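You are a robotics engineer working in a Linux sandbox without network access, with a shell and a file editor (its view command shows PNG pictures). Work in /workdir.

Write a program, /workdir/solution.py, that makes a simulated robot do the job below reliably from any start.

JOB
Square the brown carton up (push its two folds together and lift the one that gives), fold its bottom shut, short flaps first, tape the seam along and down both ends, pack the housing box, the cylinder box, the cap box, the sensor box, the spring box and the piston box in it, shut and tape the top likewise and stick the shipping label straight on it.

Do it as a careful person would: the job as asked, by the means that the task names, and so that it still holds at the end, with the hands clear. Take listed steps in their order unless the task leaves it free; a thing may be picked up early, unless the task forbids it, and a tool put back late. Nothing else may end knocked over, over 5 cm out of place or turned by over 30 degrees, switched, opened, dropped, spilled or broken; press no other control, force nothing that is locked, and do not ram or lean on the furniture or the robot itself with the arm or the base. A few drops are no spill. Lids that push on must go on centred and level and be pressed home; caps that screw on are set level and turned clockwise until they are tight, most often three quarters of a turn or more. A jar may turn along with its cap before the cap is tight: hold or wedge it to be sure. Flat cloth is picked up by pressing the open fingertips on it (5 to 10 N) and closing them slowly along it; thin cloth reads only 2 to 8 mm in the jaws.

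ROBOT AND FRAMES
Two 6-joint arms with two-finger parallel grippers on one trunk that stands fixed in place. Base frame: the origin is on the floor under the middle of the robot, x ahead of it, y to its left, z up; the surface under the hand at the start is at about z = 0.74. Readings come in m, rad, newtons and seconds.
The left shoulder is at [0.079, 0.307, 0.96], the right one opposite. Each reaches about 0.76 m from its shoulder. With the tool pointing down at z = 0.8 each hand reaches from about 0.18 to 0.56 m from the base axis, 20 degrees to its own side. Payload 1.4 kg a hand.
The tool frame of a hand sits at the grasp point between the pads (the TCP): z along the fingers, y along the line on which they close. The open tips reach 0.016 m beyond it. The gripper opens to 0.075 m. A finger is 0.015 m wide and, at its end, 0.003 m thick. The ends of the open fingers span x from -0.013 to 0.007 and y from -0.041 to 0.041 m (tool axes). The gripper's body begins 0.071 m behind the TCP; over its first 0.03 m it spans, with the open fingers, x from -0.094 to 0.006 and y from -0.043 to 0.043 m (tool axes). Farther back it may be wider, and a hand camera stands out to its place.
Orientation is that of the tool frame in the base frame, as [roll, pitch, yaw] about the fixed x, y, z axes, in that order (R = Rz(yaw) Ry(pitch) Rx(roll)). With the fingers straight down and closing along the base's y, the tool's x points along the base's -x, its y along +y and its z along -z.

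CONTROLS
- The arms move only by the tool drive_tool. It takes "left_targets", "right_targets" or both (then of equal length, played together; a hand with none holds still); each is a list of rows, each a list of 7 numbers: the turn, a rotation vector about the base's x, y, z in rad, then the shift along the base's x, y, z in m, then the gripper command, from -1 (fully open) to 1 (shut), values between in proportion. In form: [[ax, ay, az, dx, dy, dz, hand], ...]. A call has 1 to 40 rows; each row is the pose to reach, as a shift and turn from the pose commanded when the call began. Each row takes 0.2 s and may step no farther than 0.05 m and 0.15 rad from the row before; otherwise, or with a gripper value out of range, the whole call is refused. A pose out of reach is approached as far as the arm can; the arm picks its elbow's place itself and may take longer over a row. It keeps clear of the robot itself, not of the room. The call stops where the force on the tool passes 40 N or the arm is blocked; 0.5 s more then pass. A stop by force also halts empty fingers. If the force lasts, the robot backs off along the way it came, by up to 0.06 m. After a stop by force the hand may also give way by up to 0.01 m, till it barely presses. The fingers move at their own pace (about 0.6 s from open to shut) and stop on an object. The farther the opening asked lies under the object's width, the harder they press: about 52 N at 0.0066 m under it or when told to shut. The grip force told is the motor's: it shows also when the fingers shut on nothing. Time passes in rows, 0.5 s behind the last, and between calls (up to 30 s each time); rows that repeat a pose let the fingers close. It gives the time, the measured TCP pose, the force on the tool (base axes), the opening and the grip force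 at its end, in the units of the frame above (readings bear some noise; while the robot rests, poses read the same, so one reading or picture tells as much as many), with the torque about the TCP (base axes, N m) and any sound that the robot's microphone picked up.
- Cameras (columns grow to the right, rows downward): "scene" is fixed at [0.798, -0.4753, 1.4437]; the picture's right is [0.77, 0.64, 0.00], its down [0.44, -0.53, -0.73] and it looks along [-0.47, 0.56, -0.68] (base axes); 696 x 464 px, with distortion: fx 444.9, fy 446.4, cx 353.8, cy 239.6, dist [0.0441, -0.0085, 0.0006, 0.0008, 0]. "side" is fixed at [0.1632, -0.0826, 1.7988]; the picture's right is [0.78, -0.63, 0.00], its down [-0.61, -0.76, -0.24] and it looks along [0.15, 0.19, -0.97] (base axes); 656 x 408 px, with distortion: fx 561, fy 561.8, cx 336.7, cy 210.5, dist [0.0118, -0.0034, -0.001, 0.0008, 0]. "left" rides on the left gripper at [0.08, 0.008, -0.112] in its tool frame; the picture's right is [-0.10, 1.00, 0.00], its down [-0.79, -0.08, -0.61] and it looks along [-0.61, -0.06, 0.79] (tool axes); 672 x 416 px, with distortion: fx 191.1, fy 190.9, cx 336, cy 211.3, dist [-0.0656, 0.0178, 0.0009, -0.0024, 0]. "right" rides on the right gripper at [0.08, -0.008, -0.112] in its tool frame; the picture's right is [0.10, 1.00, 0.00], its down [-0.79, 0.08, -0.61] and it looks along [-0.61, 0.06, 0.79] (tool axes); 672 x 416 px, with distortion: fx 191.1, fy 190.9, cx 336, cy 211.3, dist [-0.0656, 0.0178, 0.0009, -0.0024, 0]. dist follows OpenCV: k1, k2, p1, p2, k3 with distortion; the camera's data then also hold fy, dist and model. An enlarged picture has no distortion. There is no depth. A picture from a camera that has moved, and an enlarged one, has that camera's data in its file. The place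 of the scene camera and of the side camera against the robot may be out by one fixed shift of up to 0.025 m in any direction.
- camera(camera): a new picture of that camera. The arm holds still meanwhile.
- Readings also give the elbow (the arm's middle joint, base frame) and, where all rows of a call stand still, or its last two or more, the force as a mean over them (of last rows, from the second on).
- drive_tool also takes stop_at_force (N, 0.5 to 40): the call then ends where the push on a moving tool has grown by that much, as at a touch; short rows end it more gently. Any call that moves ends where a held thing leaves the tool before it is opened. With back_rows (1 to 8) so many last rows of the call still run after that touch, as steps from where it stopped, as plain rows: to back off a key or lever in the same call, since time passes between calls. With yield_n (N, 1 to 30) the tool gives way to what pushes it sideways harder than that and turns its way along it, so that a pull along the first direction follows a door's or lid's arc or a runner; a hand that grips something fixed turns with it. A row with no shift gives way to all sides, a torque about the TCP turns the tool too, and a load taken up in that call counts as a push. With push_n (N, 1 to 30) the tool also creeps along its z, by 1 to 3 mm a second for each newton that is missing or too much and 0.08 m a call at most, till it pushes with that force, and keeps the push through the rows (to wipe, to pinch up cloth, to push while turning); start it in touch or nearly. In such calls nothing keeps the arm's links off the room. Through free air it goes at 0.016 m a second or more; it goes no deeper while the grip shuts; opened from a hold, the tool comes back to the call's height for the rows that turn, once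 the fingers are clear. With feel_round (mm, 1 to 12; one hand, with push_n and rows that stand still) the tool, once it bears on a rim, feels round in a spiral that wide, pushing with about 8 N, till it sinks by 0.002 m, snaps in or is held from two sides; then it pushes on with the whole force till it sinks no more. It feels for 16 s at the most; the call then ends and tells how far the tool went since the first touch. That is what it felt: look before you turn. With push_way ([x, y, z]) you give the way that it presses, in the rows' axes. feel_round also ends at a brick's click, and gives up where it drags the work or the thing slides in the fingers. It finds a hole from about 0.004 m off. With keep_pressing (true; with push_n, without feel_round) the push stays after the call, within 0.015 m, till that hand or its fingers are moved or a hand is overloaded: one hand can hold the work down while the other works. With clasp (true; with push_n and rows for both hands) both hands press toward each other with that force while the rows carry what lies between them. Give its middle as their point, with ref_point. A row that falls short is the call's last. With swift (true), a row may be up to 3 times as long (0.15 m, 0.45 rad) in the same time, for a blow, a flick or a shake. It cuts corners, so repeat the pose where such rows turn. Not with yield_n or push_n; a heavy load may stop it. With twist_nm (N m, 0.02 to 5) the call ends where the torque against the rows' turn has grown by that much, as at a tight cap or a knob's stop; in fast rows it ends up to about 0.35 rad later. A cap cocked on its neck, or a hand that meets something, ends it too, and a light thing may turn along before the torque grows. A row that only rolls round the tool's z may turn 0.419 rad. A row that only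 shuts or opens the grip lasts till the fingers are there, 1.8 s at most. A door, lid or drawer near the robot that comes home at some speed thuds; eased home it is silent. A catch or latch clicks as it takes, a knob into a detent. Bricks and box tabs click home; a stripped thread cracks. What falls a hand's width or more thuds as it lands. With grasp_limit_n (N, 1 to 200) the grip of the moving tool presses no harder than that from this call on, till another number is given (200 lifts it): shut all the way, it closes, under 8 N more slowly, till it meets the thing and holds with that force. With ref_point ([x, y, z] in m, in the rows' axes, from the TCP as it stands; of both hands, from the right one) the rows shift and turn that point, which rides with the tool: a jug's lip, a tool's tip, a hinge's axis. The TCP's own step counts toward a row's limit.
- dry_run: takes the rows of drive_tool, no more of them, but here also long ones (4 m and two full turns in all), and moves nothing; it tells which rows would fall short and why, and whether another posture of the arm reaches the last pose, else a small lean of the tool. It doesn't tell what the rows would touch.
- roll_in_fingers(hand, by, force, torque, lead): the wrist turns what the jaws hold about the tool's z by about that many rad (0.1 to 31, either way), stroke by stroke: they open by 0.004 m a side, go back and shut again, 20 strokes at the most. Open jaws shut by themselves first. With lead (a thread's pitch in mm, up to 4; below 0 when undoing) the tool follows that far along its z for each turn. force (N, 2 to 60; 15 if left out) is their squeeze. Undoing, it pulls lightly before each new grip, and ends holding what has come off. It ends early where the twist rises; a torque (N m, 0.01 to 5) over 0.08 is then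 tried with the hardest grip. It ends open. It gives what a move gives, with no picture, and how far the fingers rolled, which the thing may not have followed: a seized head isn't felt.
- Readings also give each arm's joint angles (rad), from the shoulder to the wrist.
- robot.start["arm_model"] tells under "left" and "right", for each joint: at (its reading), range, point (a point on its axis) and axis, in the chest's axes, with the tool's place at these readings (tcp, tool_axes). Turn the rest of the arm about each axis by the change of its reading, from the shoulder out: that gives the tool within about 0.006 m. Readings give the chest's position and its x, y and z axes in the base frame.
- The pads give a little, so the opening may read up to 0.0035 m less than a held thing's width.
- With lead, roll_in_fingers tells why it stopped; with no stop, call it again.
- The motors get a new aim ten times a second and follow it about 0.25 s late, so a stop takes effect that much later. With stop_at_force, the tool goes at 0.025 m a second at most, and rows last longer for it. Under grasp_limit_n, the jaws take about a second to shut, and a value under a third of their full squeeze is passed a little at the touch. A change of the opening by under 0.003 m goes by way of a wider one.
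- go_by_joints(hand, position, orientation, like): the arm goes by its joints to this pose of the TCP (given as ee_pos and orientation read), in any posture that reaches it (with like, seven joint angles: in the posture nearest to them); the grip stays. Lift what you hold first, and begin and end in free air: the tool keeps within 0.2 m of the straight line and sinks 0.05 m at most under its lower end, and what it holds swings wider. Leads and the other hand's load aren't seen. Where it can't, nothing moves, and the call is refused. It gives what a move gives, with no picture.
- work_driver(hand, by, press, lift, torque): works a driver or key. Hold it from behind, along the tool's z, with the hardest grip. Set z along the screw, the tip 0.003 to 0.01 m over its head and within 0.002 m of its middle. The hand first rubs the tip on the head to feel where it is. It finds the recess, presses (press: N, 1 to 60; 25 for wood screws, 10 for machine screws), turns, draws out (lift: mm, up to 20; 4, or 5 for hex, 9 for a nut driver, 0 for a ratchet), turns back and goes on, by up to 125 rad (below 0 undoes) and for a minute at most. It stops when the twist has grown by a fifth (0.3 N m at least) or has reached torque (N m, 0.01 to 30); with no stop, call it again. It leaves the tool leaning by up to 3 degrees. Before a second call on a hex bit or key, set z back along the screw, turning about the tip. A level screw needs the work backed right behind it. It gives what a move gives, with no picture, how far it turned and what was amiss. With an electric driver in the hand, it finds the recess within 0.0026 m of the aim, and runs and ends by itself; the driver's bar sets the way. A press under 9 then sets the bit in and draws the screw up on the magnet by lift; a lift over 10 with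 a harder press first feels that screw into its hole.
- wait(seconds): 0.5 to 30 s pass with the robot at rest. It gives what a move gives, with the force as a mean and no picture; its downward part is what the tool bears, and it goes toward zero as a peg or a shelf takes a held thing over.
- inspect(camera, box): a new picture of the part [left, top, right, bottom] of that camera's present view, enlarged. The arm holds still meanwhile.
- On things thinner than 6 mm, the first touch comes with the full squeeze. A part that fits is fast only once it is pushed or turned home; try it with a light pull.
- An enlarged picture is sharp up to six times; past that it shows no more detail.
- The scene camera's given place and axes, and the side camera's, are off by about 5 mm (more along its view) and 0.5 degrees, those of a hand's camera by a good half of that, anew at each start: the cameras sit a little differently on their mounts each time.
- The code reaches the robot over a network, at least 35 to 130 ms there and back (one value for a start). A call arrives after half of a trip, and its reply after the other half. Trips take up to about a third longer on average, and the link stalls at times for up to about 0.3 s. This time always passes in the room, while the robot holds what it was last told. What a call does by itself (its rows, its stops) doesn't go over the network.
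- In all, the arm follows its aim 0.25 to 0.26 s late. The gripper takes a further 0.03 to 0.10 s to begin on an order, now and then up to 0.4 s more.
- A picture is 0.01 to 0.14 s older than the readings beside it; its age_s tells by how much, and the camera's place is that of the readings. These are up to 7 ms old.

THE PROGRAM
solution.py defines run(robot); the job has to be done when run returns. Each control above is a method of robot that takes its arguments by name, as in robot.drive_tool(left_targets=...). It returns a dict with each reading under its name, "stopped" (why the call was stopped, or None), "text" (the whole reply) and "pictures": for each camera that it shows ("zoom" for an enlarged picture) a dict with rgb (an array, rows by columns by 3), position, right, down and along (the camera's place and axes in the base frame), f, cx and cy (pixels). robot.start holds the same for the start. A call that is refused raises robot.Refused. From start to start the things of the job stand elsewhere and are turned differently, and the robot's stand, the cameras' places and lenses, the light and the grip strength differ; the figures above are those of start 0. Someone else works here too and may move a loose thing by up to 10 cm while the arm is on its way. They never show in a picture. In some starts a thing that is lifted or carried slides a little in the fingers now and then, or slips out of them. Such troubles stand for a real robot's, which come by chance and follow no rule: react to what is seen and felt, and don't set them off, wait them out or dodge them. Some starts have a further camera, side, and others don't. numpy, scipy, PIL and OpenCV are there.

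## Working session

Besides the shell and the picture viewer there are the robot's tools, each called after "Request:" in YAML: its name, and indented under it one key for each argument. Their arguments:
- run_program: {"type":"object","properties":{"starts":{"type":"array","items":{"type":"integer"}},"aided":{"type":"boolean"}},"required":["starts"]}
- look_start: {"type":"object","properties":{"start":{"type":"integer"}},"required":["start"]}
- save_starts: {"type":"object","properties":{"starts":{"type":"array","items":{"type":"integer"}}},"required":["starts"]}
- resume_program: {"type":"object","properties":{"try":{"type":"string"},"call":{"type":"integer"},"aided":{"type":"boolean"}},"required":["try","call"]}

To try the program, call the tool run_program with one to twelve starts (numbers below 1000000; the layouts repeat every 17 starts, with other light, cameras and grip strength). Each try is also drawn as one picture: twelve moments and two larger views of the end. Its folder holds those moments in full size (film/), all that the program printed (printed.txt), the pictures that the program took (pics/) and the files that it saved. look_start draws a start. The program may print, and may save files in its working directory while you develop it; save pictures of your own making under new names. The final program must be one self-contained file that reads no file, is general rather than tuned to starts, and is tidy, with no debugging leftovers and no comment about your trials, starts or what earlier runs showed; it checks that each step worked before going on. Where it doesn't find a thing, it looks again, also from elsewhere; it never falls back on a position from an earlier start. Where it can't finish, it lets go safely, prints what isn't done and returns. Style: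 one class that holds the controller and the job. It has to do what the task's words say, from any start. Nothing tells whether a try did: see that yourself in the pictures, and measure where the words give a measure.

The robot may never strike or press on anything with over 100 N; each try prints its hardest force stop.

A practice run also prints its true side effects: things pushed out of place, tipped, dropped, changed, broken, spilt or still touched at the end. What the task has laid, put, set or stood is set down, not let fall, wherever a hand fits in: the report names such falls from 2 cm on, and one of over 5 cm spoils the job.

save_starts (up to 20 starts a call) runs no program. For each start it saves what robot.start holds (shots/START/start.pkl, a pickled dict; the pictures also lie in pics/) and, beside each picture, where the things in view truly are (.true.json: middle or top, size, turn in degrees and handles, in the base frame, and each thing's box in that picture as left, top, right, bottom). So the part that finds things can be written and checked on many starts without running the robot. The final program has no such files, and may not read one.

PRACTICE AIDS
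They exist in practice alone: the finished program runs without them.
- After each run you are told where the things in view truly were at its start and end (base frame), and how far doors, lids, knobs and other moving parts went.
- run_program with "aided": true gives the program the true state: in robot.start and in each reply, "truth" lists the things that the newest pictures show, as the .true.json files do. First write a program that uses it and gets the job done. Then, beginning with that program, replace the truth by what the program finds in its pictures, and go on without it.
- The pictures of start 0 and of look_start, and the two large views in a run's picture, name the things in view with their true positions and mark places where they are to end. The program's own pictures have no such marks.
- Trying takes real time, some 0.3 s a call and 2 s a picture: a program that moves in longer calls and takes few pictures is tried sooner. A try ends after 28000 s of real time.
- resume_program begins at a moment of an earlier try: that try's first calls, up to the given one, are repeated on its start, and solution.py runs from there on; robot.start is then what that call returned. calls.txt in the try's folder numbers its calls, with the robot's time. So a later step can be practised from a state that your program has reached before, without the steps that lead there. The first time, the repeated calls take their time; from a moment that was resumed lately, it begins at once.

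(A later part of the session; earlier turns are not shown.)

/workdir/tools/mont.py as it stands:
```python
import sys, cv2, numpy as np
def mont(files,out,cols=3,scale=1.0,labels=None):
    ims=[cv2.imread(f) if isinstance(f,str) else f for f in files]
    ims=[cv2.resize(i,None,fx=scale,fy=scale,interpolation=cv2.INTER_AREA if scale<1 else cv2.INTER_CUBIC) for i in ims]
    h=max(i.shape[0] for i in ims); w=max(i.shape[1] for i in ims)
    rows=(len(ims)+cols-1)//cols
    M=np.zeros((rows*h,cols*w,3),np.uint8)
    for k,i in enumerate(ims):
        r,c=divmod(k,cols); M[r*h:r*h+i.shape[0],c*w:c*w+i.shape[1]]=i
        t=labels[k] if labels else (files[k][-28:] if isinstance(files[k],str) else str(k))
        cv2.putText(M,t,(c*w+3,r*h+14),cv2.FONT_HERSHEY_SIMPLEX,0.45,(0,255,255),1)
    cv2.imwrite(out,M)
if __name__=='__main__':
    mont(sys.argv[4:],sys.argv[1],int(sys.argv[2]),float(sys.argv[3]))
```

View /workdir/v/a.png

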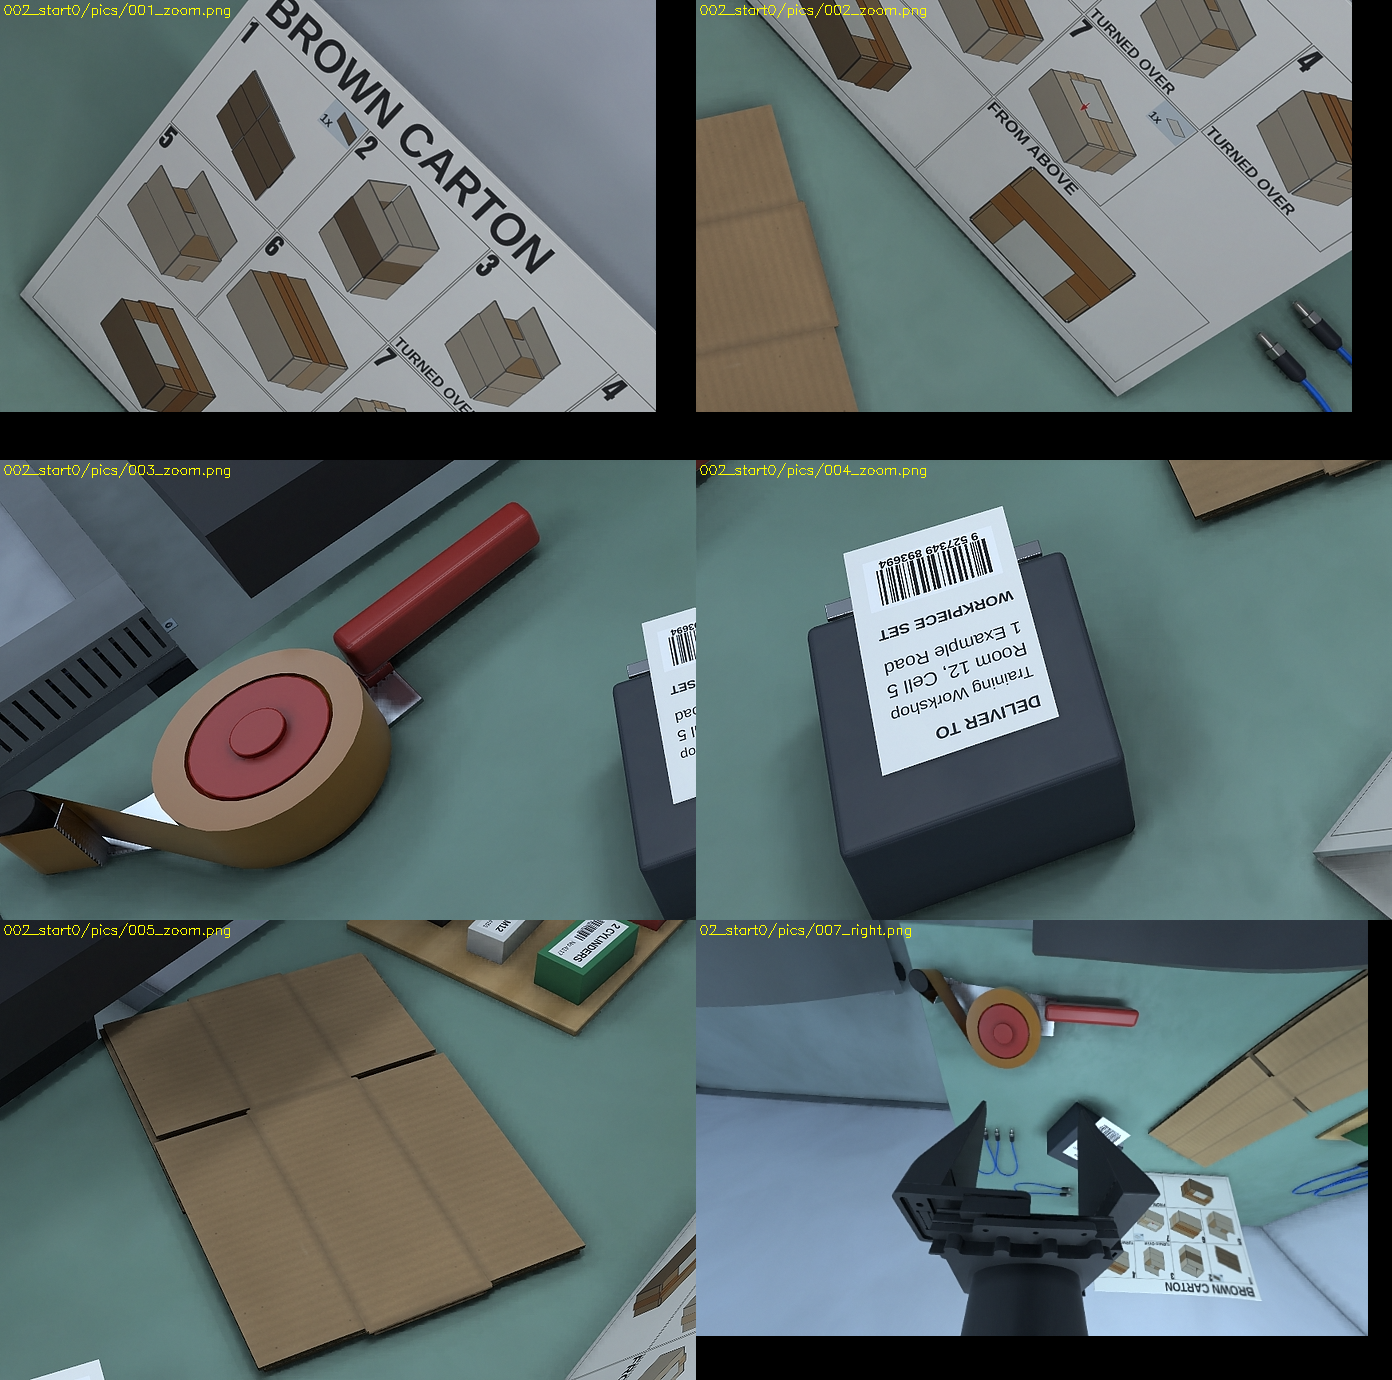

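View /workdir/runs/002_start0/film.png

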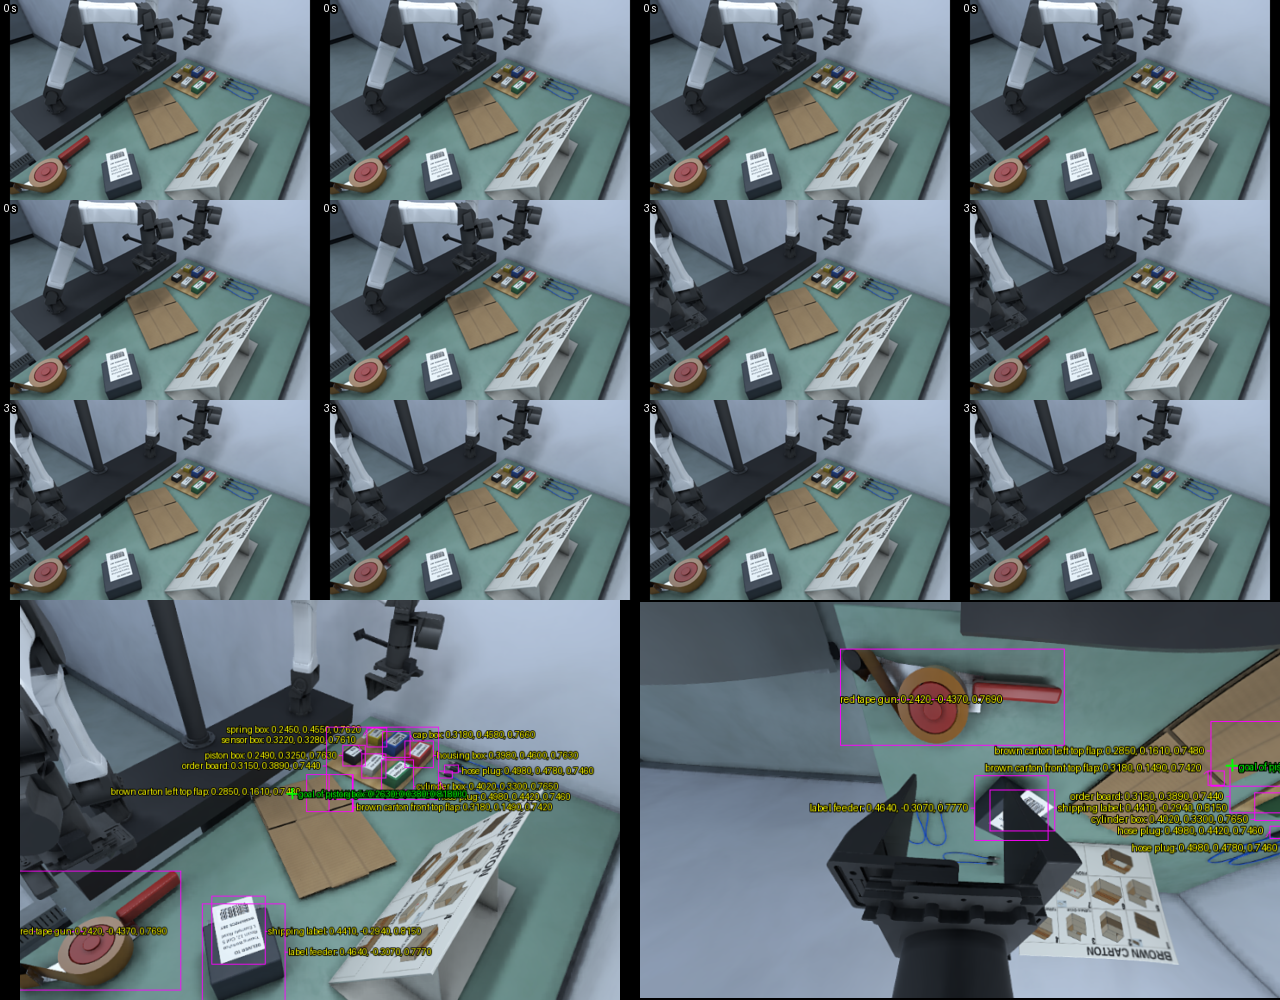

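```bash
cd /workdir
cat > lib.py <<'E'
import numpy as np, time, json, cv2, pickle
from scipy.spatial.transform import Rotation as Rot
A=np.array
def unit(v): v=A(v,float); return v/np.linalg.norm(v)
def rv(v): return Rot.from_rotvec(A(v,float)).as_matrix()
def vr(R): return Rot.from_matrix(R).as_rotvec()
def Rz(d): return rv([0,0,np.radians(d)])
def Ry(d): return rv([0,np.radians(d),0])
def Rx(d): return rv([np.radians(d),0,0])
def about(a,d): return rv(unit(a)*np.radians(d))
DOWN=np.diag([-1.,1,-1])
X,Y,Z=np.eye(3)
def frame(z,x=None,y=None):
    z=unit(z)
    if x is not None:
        x=unit(A(x,float)-z*np.dot(x,z)); y=np.cross(z,x)
    else:
        y=unit(A(y,float)-z*np.dot(y,z)); x=np.cross(y,z)
    return np.c_[x,y,z]
def rod(a,t):
    K=A([[0,-a[2],a[1]],[a[2],0,-a[0]],[-a[1],a[0],0]])
    return np.eye(3)+np.sin(t)*K+(1-np.cos(t))*K@K
class Kin:
    def __init__(s,m):
        i=[0,1,3,4,5,6]
        s.at=A(m['at'])[i]; s.rng=A(m['range'])[i]; s.pt=A(m['point'])[i]+[0,0,.96]; s.ax=A([unit(m['axis'][k]) for k in i])
        s.tcp=A(m['tcp'])+[0,0,.96]; u,_,v=np.linalg.svd(A(m['tool_axes']).T); s.R=u@v
    def fk(s,q,full=False):
        R=np.eye(3); t=np.zeros(3); P=[];W=[]
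        for k in range(6):
            P.append(R@s.pt[k]+t); W.append(R@s.ax[k])
            r=rod(s.ax[k],q[k]-s.at[k]); t=t+R@(s.pt[k]-r@s.pt[k]); R=R@r
        if full: return R@s.tcp+t,R@s.R,A(P),A(W)
        return R@s.tcp+t,R@s.R
    def ik(s,p,R,q=None,n=60,margin=0.02):
        q=s.at.copy() if q is None else A(q,float)
        for _ in range(n):
            p0,R0,P,W=s.fk(q,True)
            e=np.r_[p-p0,.25*vr(R@R0.T)]
            if np.linalg.norm(e)<2e-4: break
            J=np.r_[np.cross(W,p0-P).T,.25*W.T]
            d=J.T@np.linalg.solve(J@J.T+2e-4*np.eye(6),e)
            q=np.clip(q+d*min(1,.4/np.abs(d).max()),s.rng[:,0]+margin,s.rng[:,1]-margin)
        return q,np.linalg.norm(e)
def f3(v,n=3): return '['+' '.join(f'{x:.{n}f}' for x in v)+']'
class Dev:
    def __init__(s,robot):
        s.r=robot; s.last=robot.start; s.fh=open('log.txt','w'); s.n=0
        am=robot.start.get('arm_model') or pickle.load(open('/workdir/shots/0/start.pkl','rb'))['arm_model']
        s.kin={h:Kin(am[h]) for h in('left','right')}
        s.truth={}; s.fresh=set()
        s.take(robot.start); s.n=0
        if 'left_ee_pos' not in robot.start: s.take(robot.wait(seconds=.5))
        s.cmd={h:s.pose(h) for h in s.kin}
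        s.grip={h:(1. if s.last[h+'_grip_force']>8 else float(np.clip(1-2*s.last[h+'_opening']/.075,-1,1))) for h in s.kin}
    def log(s,*a): print(*a,file=s.fh,flush=True)
    def take(s,r):
        s.n+=1
        if 'left_ee_pos' in r: s.last=r
        s.fresh=set()
        for t in r.get('truth') or []: s.truth[t['name']]=t; s.fresh.add(t['name'])
        with open('replies.jsonl','a') as f: f.write(json.dumps({'n':s.n,**{k:v for k,v in r.items() if k not in('pictures',)}},default=str)+'\n')
        return r
    def pose(s,h): return A(s.last[h+'_ee_pos']),Rot.from_euler('xyz',s.last[h+'_orientation']).as_matrix()
    def q(s,h): return A(s.last[h+'_joint angles'])[[0,1,3,4,5,6]]
    def force(s,h): return A(s.last[h+'_force'])
    def state(s,hs,tag=''):
        for h in hs:
            p,R=s.pose(h); c,C=s.cmd[h]
            s.log(f'#{s.n} t={s.last["time_s"]} {tag} {h[0]} p{f3(p)} err{f3((p-c)*1e3,0)} r{f3(np.degrees(vr(R@C.T)),0)} F{f3(s.force(h),0)} T{f3(s.last[h+"_wrist_torque"],1)} op{s.last[h+"_opening"]:.4f} q{f3(s.q(h),2)}')
    def carton(s):
        o=[]
        for k,t in s.truth.items():
            if k.startswith('brown carton') and k in s.fresh:
                if 'now' in t: o.append(''.join(w[0] if w!='back' else 'k' for w in k.split()[2:])+f"={t['now']:.0f}")
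                elif 'centre' in t: o.append(f"c{t['centre']} y{t['yaw']} t{t['tilt']}")
        s.log('     carton',' '.join(o))
    def cam(s,c): return s.take(s.r.camera(camera=c))['pictures'][c]
    def zoom(s,c,box): return s.take(s.r.inspect(camera=c,box=[int(b) for b in box]))['pictures']['zoom']
    def rows(s,paths,tag='',**kw):
        """paths: hand -> list of (p,R,grip), one per row"""
        n=len(next(iter(paths.values())))
        for i in range(0,n,40):
            a={}
            for h,P in paths.items():
                p0,R0=s.cmd[h]
                a[h+'_targets']=[[*map(float,vr(R@R0.T)),*map(float,p-p0),float(g)] for p,R,g in P[i:i+40]]
            r=s.take(s.r.drive_tool(**a,**kw))
            for h,P in paths.items():
                p,R,g=P[i:i+40][-1]; s.grip[h]=g
                s.cmd[h]=s.pose(h) if r['stopped'] else (A(p),R)
            s.state(paths,tag)
            ex=[l for l in r['text'].split('\n') if not l.startswith(('left_','right_','chest','time_s','left joints allow','right joints allow'))]
            if ex or r['stopped']: s.log('   !!',r['stopped'],ex)
            if r['stopped']: return r
        return r
    def go(s,left=None,right=None,v=.04,w=.13,hold=0,tag='',**kw):
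        """each hand: (p,R,grip) or list of such; None fields keep"""
        W={h:(x if isinstance(x,list) else [x]) for h,x in(('left',left),('right',right)) if x is not None}
        cur={h:(*s.cmd[h],s.grip[h]) for h in W}; paths={h:[] for h in W}
        for k in range(max(map(len,W.values()))):
            nxt={}
            for h in W:
                t=tuple(W[h][min(k,len(W[h])-1)])+(None,None)
                nxt[h]=tuple(c if x is None else (A(x,float) if i<2 else x) for i,(c,x) in enumerate(zip(cur[h],t)))
            n=max(1,*[int(np.ceil(max(np.linalg.norm(nxt[h][0]-cur[h][0])/v,np.linalg.norm(vr(nxt[h][1]@cur[h][1].T))/w)-1e-6)) for h in W])
            for h in W:
                d=vr(nxt[h][1]@cur[h][1].T)
                for j in range(1,n+1): paths[h].append((cur[h][0]+(nxt[h][0]-cur[h][0])*j/n,rv(d*j/n)@cur[h][1],nxt[h][2]))
            cur=nxt
        for h in W: paths[h]+=[paths[h][-1]]*hold
        return s.rows(paths,tag,**kw)
    def joints(s,h,p,R,like=None):
        k={} if like is None else {'like':[float(x) for x in np.insert(like,2,0)]}
        r=s.take(s.r.go_by_joints(hand=h,position=list(map(float,p)),orientation=list(map(float,Rot.from_matrix(R).as_euler('xyz'))),**k))
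        s.cmd[h]=(A(p,float),R); s.state([h],'joints'); 
        if r['stopped']: s.log('  !!',r['stopped']); s.cmd[h]=s.pose(h)
    def wait(s,t): return s.take(s.r.wait(seconds=t))
def g_of(op): return float(np.clip(1-2*op/.075,-1,1))
def project(c,P):
    P=np.atleast_2d(A(P,float))-A(c['position']); x=P@A(c['right']);y=P@A(c['down']);z=P@A(c['along']); x=x/z;y=y/z
    if 'dist' in c:
        k1,k2,p1,p2,k3=c['dist']; r=x*x+y*y; m=1+k1*r+k2*r*r+k3*r**3
        x,y=x*m+2*p1*x*y+p2*(r+2*x*x),y*m+p1*(r+2*y*y)+2*p2*x*y
    return np.c_[c['f']*x+c['cx'],c.get('fy',c['f'])*y+c['cy']]
def rays(c,uv):
    uv=np.atleast_2d(A(uv,float)); K=A([[c['f'],0,c['cx']],[0,c.get('fy',c['f']),c['cy']],[0,0,1.]])
    n=cv2.undistortPointsIter(uv[:,None],K,A(c.get('dist',np.zeros(5)),float),None,None,(3,40,1e-9))[:,0]
    return n[:,:1]*A(c['right'])+n[:,1:]*A(c['down'])+A(c['along'])
def onplane(c,uv,z):
    d=rays(c,uv); o=A(c['position']); return o+d*((z-o[2])/d[:,2:])
E
python3 - <<'E'
import sys; sys.path.insert(0,'/workdir')
from lib import *
st=pickle.load(open('/workdir/shots/0/start.pkl','rb'))
for h in('left','right'):
    k=Kin(st['arm_model'][h])
    p,R,P,W=k.fk(A([0,0,np.pi/2,0,np.pi/2,0]),True)
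    print(h,p.round(4),R.round(3),P.round(4),W.round(3),sep='\n')
    for s in range(1,6):
        s2=pickle.load(open(f'/workdir/shots/{s}/start.pkl','rb'))
        p,R=k.fk(A(s2[h+'_joint angles'])[[0,1,3,4,5,6]])
        print((p-s2[h+'_ee_pos']).round(4),np.degrees(vr(R@Rot.from_euler('xyz',s2[h+'_orientation']).as_matrix().T)).round(2))
import json
for s in range(17):
    d={t['name']:t for t in json.load(open(f'/workdir/shots/{s}/pics/000_scene.true.json'))['things']}
    st=pickle.load(open(f'/workdir/shots/{s}/start.pkl','rb'))
    print(s,[ (k,d[k]['centre'],d[k]['yaw'],d[k].get('handles')) for k in d if k in('red tape gun','label feeder')],[k for k in d if not any(w in k for w in('carton','box','label','board','gun'))],st['pictures']['side']['position'])
E
```

```text
left
[0.5653 0.3    1.2399]
[[ 0. -0.  1.]
 [-0.  1.  0.]
 [-1. -0.  0.]]
[[0.06   0.3    0.9191]
 [0.08   0.3    0.96  ]
 [0.08   0.3    1.224 ]
 [0.325  0.3    1.284 ]
 [0.399  0.3    1.3235]
 [0.4343 0.3    1.284 ]]
[[ 0.  0. -1.]
 [-0.  1.  0.]
 [-0.  1. -0.]
 [-0.  1.  0.]
 [ 0.  0.  1.]
 [-1. -0. -0.]]
[-0.0003  0.     -0.0002] [ 0.03  0.06 -0.03]
[-0.0001 -0.0005  0.0001] [-0.04 -0.   -0.03]
[-0.0002  0.0003  0.0003] [ 0.05 -0.02  0.04]
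[-0.0002 -0.0002  0.0001] [-0.05  0.03 -0.13]
[0.0001 0.0003 0.    ] [ 0.05 -0.11  0.03]
right
[ 0.5652 -0.3     1.2399]
[[-0. -0.  1.]
 [ 0.  1.  0.]
 [-1.  0. -0.]]
[[ 0.06   -0.3     0.9191]
 [ 0.08   -0.3     0.96  ]
 [ 0.08   -0.3     1.224 ]
 [ 0.325  -0.3     1.284 ]
 [ 0.399  -0.3     1.3234]
 [ 0.4342 -0.3     1.2839]]
[[ 0.  0.  1.]
 [-0.  1.  0.]
 [-0.  1.  0.]
 [-0.  1. -0.]
 [-0.  0. -1.]
 [ 1.  0. -0.]]
[0.0001 0.0003 0.    ] [-0.01 -0.09  0.02]
[ 0.0003 -0.0002 -0.0002] [-0.07  0.04 -0.04]
[ 0.0001 -0.0002 -0.0001] [-0.07  0.04  0.02]
[-0.0001  0.0005  0.0003] [ 0.04 -0.01  0.13]
[-0.0002  0.0003 -0.    ] [ 0.05  0.12 -0.04]
0 [] [] [ 0.1632 -0.0826  1.7988]
1 [] [] [0.6546 0.3208 1.778 ]
2 [] [] [0.4482 0.0156 1.8655]
3 [] [] [0.528  0.2839 2.1549]
4 [] [] [ 0.8339 -0.0862  2.1023]
5 [] [] [0.3101 0.1242 1.8349]
6 [] [] [ 0.222  -0.0447  1.8321]
7 [] [] [0.3643 0.2113 1.7872]
8 [] [] [ 0.6633 -0.1058  1.7578]
9 [] [] [0.5095 0.1186 2.1835]
10 [] [] [-0.0273  0.3088  2.1789]
11 [] [] [0.7326 0.1237 1.7737]
12 [] [] [0.1194 0.4293 2.1572]
13 [] [] [0.2122 0.3956 1.7398]
14 [] [] [ 0.2747 -0.3176  1.7819]
15 [] [] [0.7246 0.0917 1.7533]
16 [] [] [0.0656 0.3838 1.7743]
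```

```bash
cd /workdir; cat > solution.py <<'E'
import sys; sys.path.insert(0,'/workdir')
from lib import *
def zo(d,cam,P,half):
    c=d.r.start['pictures'][cam]; u,v=project(c,P)[0]; H,W=c['rgb'].shape[:2]
    s=half*c['f']/np.dot(A(P)-c['position'],c['along'])
    return d.zoom(cam,[max(0,u-s*1.5),max(0,v-s),min(W,u+s*1.5),min(H,v+s)])
def run(robot):
    d=Dev(robot)
    sc=robot.start['pictures']['scene']['position']; sd=robot.start['pictures']['side']['position']
    p=A([.42,.3,1.1])
    R=frame([1,0,0],y=[0,0,1]); 
    y=unit(sd-p); R=frame(np.cross([0,1,0],y),y=y)
    d.go(left=(p,R,-1),right=([.3,-.45,.93],DOWN,-1))
    zo(d,'side',p-R[:,2]*.09,.15)
    d.cam('right'); d.log(d.truth['red tape gun'])
    g=A(d.truth['red tape gun']['centre'])
    R2=frame(R[:,2],x=y)
    R2=frame(R[:,2],x=-y)
    d.go(left=(p,R2,-1),right=([g[0]+.1,g[1]-.08,.87],Ry(30)@DOWN,-1))
    zo(d,'side',p-R[:,2]*.09,.15)
    d.cam('right')
    d.go(right=([g[0]+.1,g[1]+.06,.87],Ry(30)@DOWN,-1))
    d.cam('right')
    d.go(right=([g[0]+.04,g[1]-.15,.85],Rz(80)@DOWN,-1))
    d.cam('right')
    d.go(right=([.3,-.1,1.0],DOWN,-1))
    zo(d,'scene',g+[0,-.13,0],.09)
E
```

```text
(no output)
```

Request:
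run_program:
  starts: [16]
  aided: true

```text
start 16: the program ran to its end; ended at 15 s after 12 calls; force stops 0; side effects: none; picture: runs/003_start16/film.png
truly, at the start (base frame, m): brown carton middle [0.367, 0.103, 0.742], turned -93.0 degrees; housing box middle [0.218, 0.363, 0.763], turned 96.0 degrees; brown carton inside top [0.328, 0.105, 0.818], turned -93.0 degrees; cylinder box middle [0.209, 0.492, 0.765], turned 91.0 degrees; cap box middle [0.298, 0.369, 0.766], turned 93.0 degrees; sensor box middle [0.288, 0.498, 0.761], turned 97.0 degrees; spring box middle [0.371, 0.374, 0.762], turned 98.0 degrees; piston box middle [0.361, 0.504, 0.763], turned 92.0 degrees; shipping label middle [0.454, -0.276, 0.815], turned -110.0 degrees; brown carton back bottom flap middle [0.275, -0.042, 0.751], turned to 0.0 degrees (shut 90.0, open 0.0); brown carton back wall middle [0.359, -0.047, 0.751], turned to 178.0 degrees (shut 90.0, open 0.0); brown carton front bottom flap middle [0.284, 0.107, 0.742], turned to 0.0 degrees (shut 90.0, open 0.0); brown carton left bottom flap middle [0.289, 0.142, 0.748], turned to 0.0 degrees (shut 90.0, open 0.0); order board middle [0.298, 0.437, 0.744], turned 94.0 degrees; brown carton left wall middle [0.369, 0.138, 0.748], turned to 2.0 degrees (shut 90.0, open 0.0); brown carton back top flap middle [0.443, -0.052, 0.751], turned to 0.0 degrees (shut 90.0, open 0.0)
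truly, at the end (base frame, m): brown carton middle [0.367, 0.103, 0.742], turned -93.0 degrees; housing box middle [0.218, 0.363, 0.763], turned 96.0 degrees; brown carton inside top [0.328, 0.105, 0.818], turned -93.0 degrees; cylinder box middle [0.209, 0.492, 0.765], turned 91.0 degrees; cap box middle [0.298, 0.369, 0.766], turned 93.0 degrees; sensor box middle [0.288, 0.498, 0.761], turned 97.0 degrees; spring box middle [0.371, 0.374, 0.762], turned 98.0 degrees; piston box middle [0.361, 0.504, 0.763], turned 92.0 degrees; shipping label middle [0.454, -0.276, 0.815], turned -110.0 degrees; brown carton back bottom flap middle [0.275, -0.042, 0.751], turned to 0.0 degrees (shut 90.0, open 0.0); brown carton back wall middle [0.359, -0.047, 0.751], turned to 178.0 degrees (shut 90.0, open 0.0); brown carton back top flap middle [0.443, -0.052, 0.751], turned to 0.0 degrees (shut 90.0, open 0.0); brown carton front bottom flap middle [0.284, 0.107, 0.742], turned to 0.0 degrees (shut 90.0, open 0.0); brown carton left bottom flap middle [0.289, 0.142, 0.748], turned to 0.0 degrees (shut 90.0, open 0.0); brown carton left wall middle [0.369, 0.138, 0.748], turned to 2.0 degrees (shut 90.0, open 0.0); brown carton left top flap middle [0.449, 0.133, 0.748], turned to 0.0 degrees (shut 90.0, open 0.0)
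truly, parts that move: brown carton back bottom flap turns from 90 (shut) to 0 (open) degrees: 0 at the start, 0 to 0 on the way, 0 at the end; brown carton back wall turns from 90 (shut) to 0 (open) degrees: 178 at the start, 178 to 178 on the way, 178 at the end; brown carton front bottom flap turns from 90 (shut) to 0 (open) degrees: 0 at the start, 0 to 0 on the way, 0 at the end; brown carton left bottom flap turns from 90 (shut) to 0 (open) degrees: 0 at the start, 0 to 0 on the way, 0 at the end; brown carton left wall turns from 90 (shut) to 0 (open) degrees: 2 at the start, 2 to 2 on the way, 2 at the end; brown carton back top flap turns from 90 (shut) to 0 (open) degrees: 0 at the start, 0 to 0 on the way, 0 at the end; brown carton right wall turns from 90 (shut) to 0 (open) degrees: 2 at the start, 2 to 2 on the way, 2 at the end; brown carton right top flap turns from 90 (shut) to 0 (open) degrees: -0 at the start, -0 to -0 on the way, -0 at the end
```

```bash
cd /workdir; R=$(ls -d runs/* | tail -1); cat $R/log.txt; python3 tools/mont.py v/a.png 2 1.0 $(ls $R/pics/*.png | grep -v 000_)
```

```text
#1 t=4.0  l p[0.405 0.301 1.089] err[-15 1 -12] r[-8 8 4] F[-1 -1 4] T[-0.1 0.1 0.1] op0.0751 q[0.32 -0.15 2.89 -1.52 1.99 -1.48]
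#1 t=4.0  r p[0.297 -0.424 0.932] err[-3 26 2] r[-0 0 0] F[-5 3 -2] T[-0.1 -0.1 -0.1] op0.0749 q[-0.41 0.15 1.85 1.14 1.58 -0.41]
   !! None ['left hand out of reach, approached as far as the arm can: row 17 (row 17: joint 4 at its end (1 is at the shoulder); short by 0.007 m and 0.087 rad)']
{'name': 'red tape gun', 'centre': [0.28, -0.399, 0.769], 'size': [0.307, 0.125, 0.058], 'yaw': -100.0, 'tilt': 0, 'foot_top_z': [0.74, 0.798], 'handles': [[0.279, -0.304, 0.769]]}
#4 t=7.1  l p[0.405 0.300 1.091] err[-15 0 -9] r[12 8 -2] F[-3 1 3] T[0.1 0.1 -0.0] op0.0751 q[-0.10 -0.50 2.89 -1.15 1.36 -0.04]
#4 t=7.1  r p[0.363 -0.448 0.882] err[-17 31 12] r[0 -6 -0] F[-2 1 1] T[0.0 -0.0 0.0] op0.0749 q[-0.35 0.84 1.17 1.53 1.71 -0.32]
   !! None ['right hand out of reach, approached as far as the arm can: row 11 (row 11: joint 4 at its end (1 is at the shoulder); short by 0.004 m and 0.017 rad)']
#7 t=8.7  r p[0.364 -0.308 0.881] err[-16 31 11] r[-0 -5 0] F[2 0 -0] T[0.0 0.0 0.0] op0.0749 q[-0.02 0.76 1.33 1.48 1.58 -0.02]
#9 t=11.8  r p[0.302 -0.517 0.862] err[-18 32 12] r[5 -1 -0] F[-1 2 -0] T[-0.1 0.0 -0.1] op0.0749 q[-0.65 0.26 2.00 0.93 1.49 -2.04]
#11 t=15.1  r p[0.282 -0.068 1.012] err[-18 32 12] r[0 -6 0] F[3 3 2] T[-0.1 0.0 0.1] op0.0749 q[0.75 0.25 1.40 1.42 1.63 0.74]
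```

View /workdir/v/a.png

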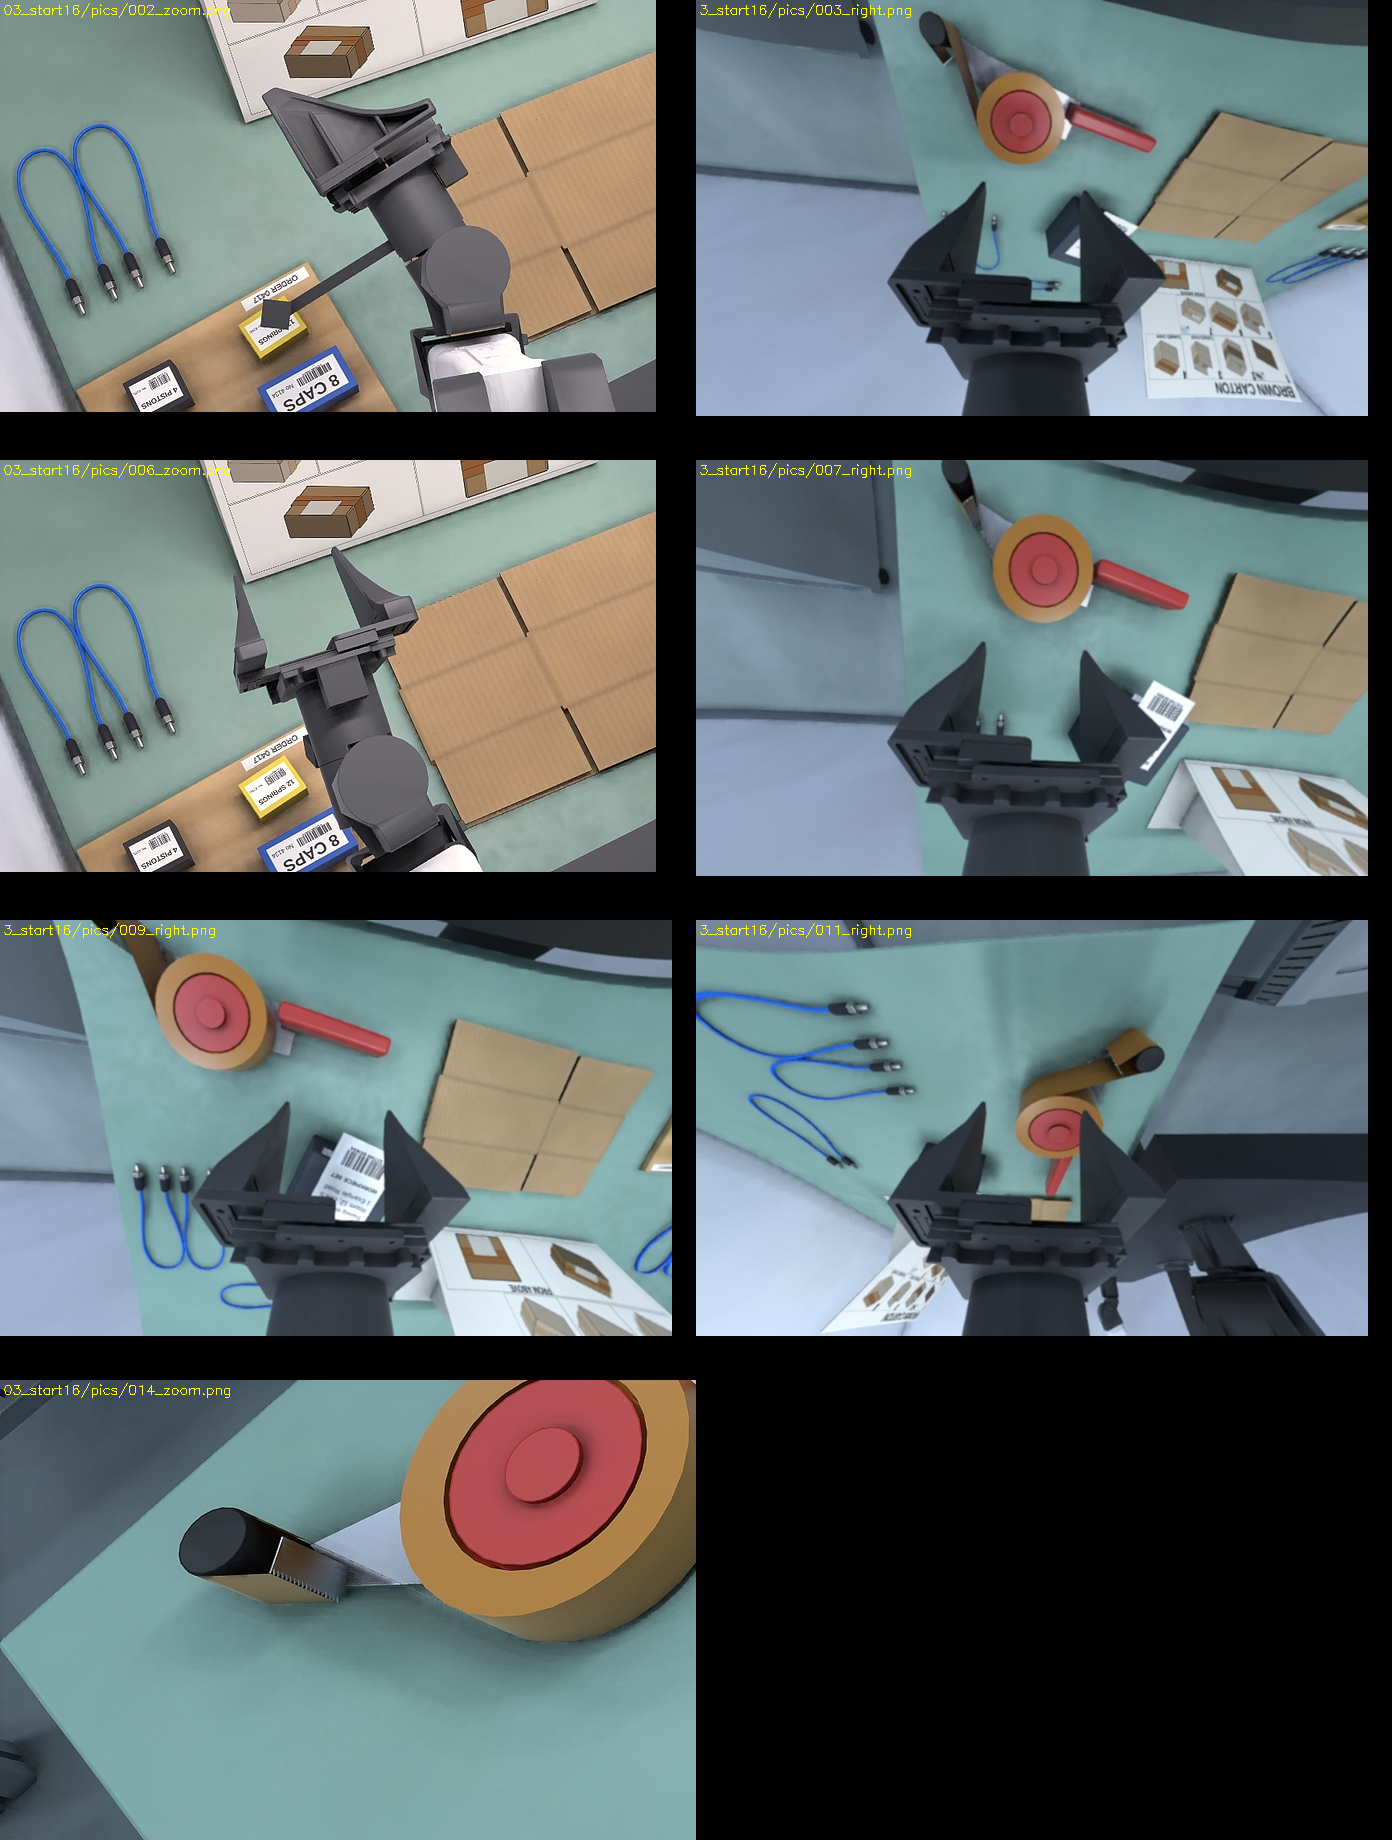

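```bash
cd /workdir; cat > tools/vz.py <<'E'
import sys; sys.path.insert(0,'/workdir'); sys.path.insert(0,'/workdir/tools')
from lib import *
from mont import mont
def load(f):
    c=json.load(open(f[:-4]+'.json')); c['bgr']=cv2.imread(f); c['rgb']=c['bgr'][...,::-1].copy()
    for k in('position','right','down','along'): c[k]=A(c[k])
    return c
def ortho(c,o,ex,ey,xr,yr,res=.0005,grid=.02):
    xs=np.arange(xr[0],xr[1],res); ys=np.arange(yr[1],yr[0],-res)
    G=A(o)+xs[None,:,None]*A(ex)+ys[:,None,None]*A(ey)
    uv=project(c,G.reshape(-1,3)).reshape(len(ys),len(xs),2).astype(np.float32)
    im=cv2.remap(c['bgr'],uv[...,0],uv[...,1],cv2.INTER_CUBIC)
    if grid:
        ov=im.copy()
        for x in np.arange(np.ceil(xr[0]/grid)*grid,xr[1],grid):
            u=int((x-xr[0])/res); cv2.line(ov,(u,0),(u,im.shape[0]),(255,255,255),1); cv2.putText(im,f'{x*100:.0f}',(u+1,im.shape[0]-3),0,.4,(0,255,255),1)
        for y in np.arange(np.ceil(yr[0]/grid)*grid,yr[1],grid):
            v=int((yr[1]-y)/res); cv2.line(ov,(0,v),(im.shape[1],v),(255,255,255),1); cv2.putText(im,f'{y*100:.0f}',(1,v-2),0,.4,(0,255,255),1)
        im=cv2.addWeighted(im,.75,ov,.25,0)
    return im
def replies(run): return [json.loads(l) for l in open(run+'/replies.jsonl')]
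E
python3 - <<'E'
import sys; sys.path.insert(0,'/workdir/tools')
from vz import *
R='/workdir/runs/003_start16'
rp=replies(R)
def pose(r,h): return A(r[h+'_ee_pos']),Rot.from_euler('xyz',r[h+'_orientation']).as_matrix()
rr=[r for r in rp if 'left_ee_pos' in r]
p,M=pose(rr[1],'left'); a=ortho(load(R+'/pics/002_zoom.png'),p,M[:,2],M[:,0],(-.3,.04),(-.12,.12))
p,M=pose(rr[2],'left'); b=ortho(load(R+'/pics/006_zoom.png'),p-M[:,0]*.02,M[:,2],M[:,1],(-.3,.04),(-.12,.12))
G=Rz(-89)
c=ortho(load('/workdir/runs/002_start0/pics/003_zoom.png'),[.242,-.437,.793],G[:,0],G[:,1],(-.17,.17),(-.1,.1))
G=Rz(-100)
d=ortho(load(R+'/pics/014_zoom.png'),[.28,-.399,.793],G[:,0],G[:,1],(-.0,.2),(-.09,.05),res=.0003,grid=.01)
e=ortho(load(R+'/pics/003_right.png'),[.28,-.399,.793],G[:,0],G[:,1],(-.17,.17),(-.1,.1))
f=ortho(load(R+'/pics/007_right.png'),[.28,-.399,.783],G[:,0],G[:,1],(-.17,.17),(-.1,.1))
mont([a,b,c,d,e,f],'/workdir/v/a.png',2)
E
```

```text
(no output)
```

View /workdir/v/a.png

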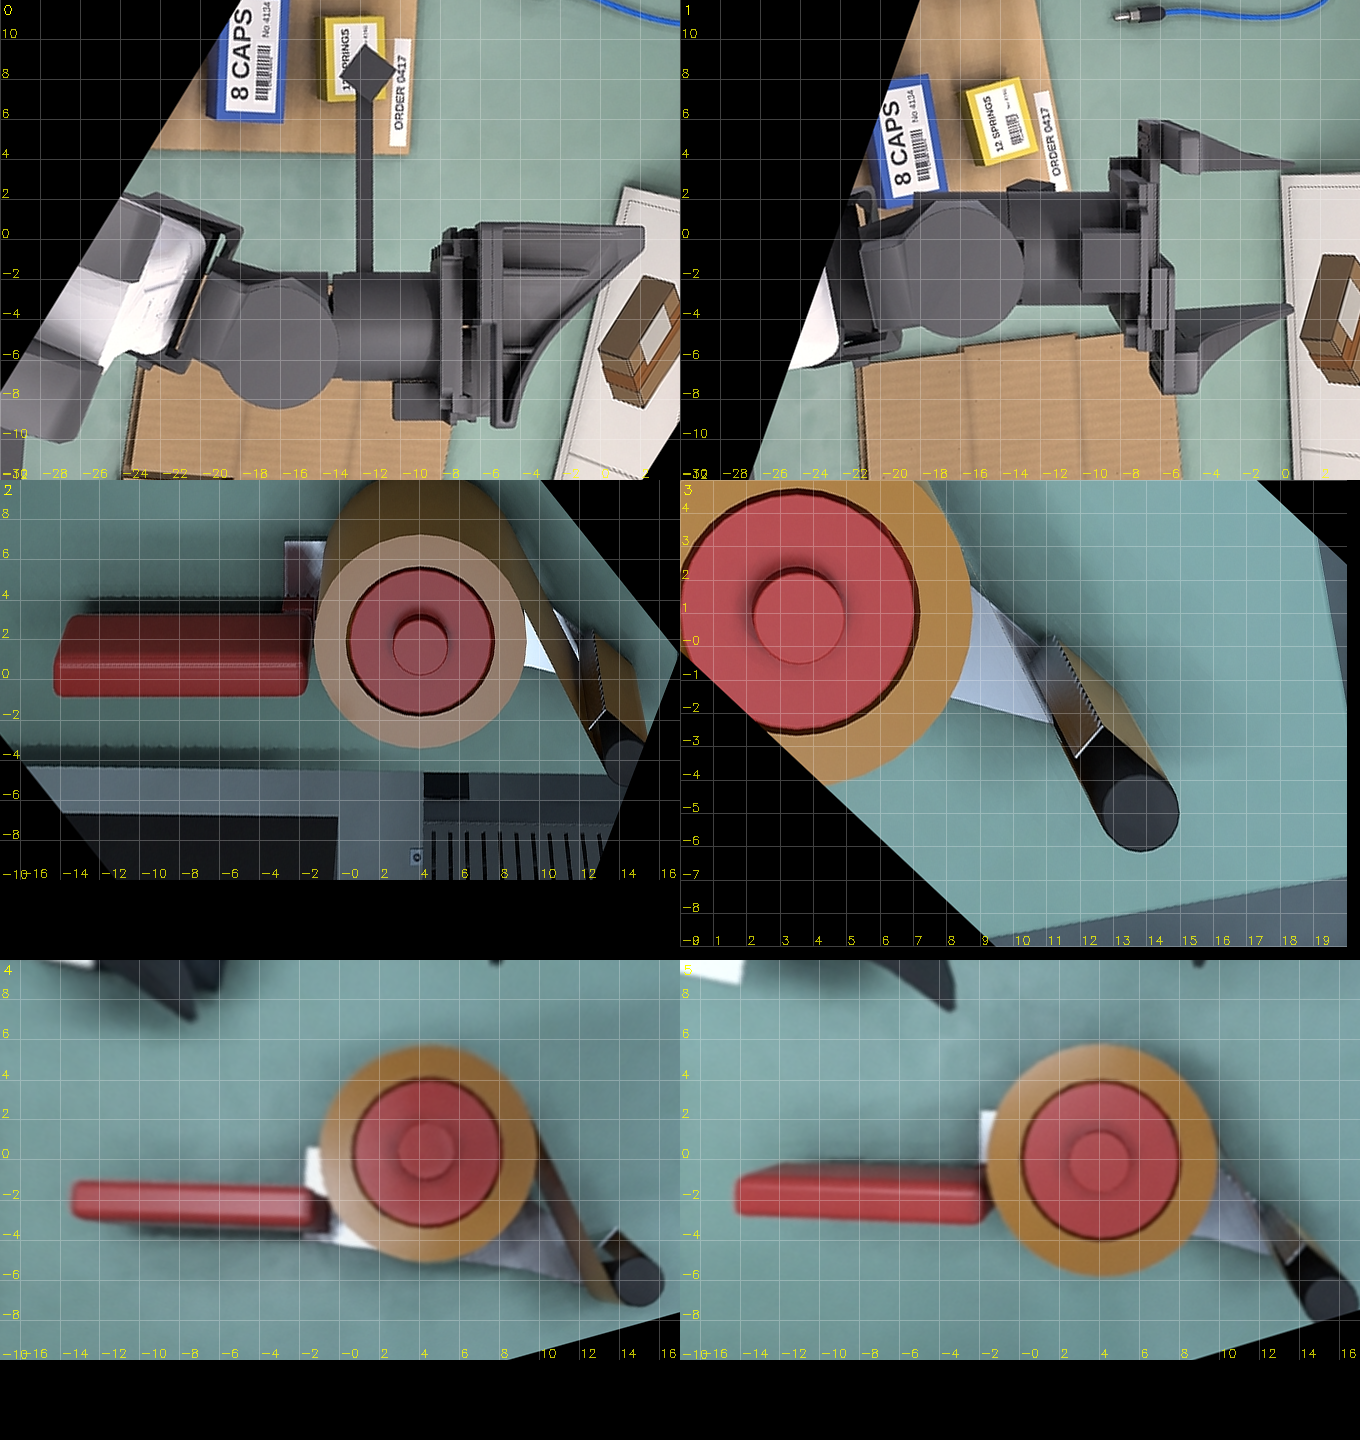

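```bash
cd /workdir
python3 - <<'E'
import sys; sys.path.insert(0,'/workdir/tools')
from vz import *
ims=[]
for s in range(17):
    a=ortho(load(f'/workdir/shots/{s}/pics/000_side.png'),[0,0,.74],-Y,X,(-.75,.75),(0.05,.9),res=.0035,grid=0)
    b=ortho(load(f'/workdir/shots/{s}/pics/000_scene.png'),[0,0,.74],-Y,X,(-.75,.75),(0.05,.9),res=.0035,grid=0)
    m=b.sum(2)==0; b[m]=a[m]
    for x in(.2,.4,.6): v=int((.9-x)/.0035); cv2.line(b,(0,v),(999,v),(0,0,255),1)
    for y in(-.3,0,.3): u=int((y+.75)/.0035); cv2.line(b,(u,0),(u,999),(0,0,255),1)
    ims.append(b)
mont(ims,'/workdir/v/a.png',4)
E
```

```text
(no output)
```

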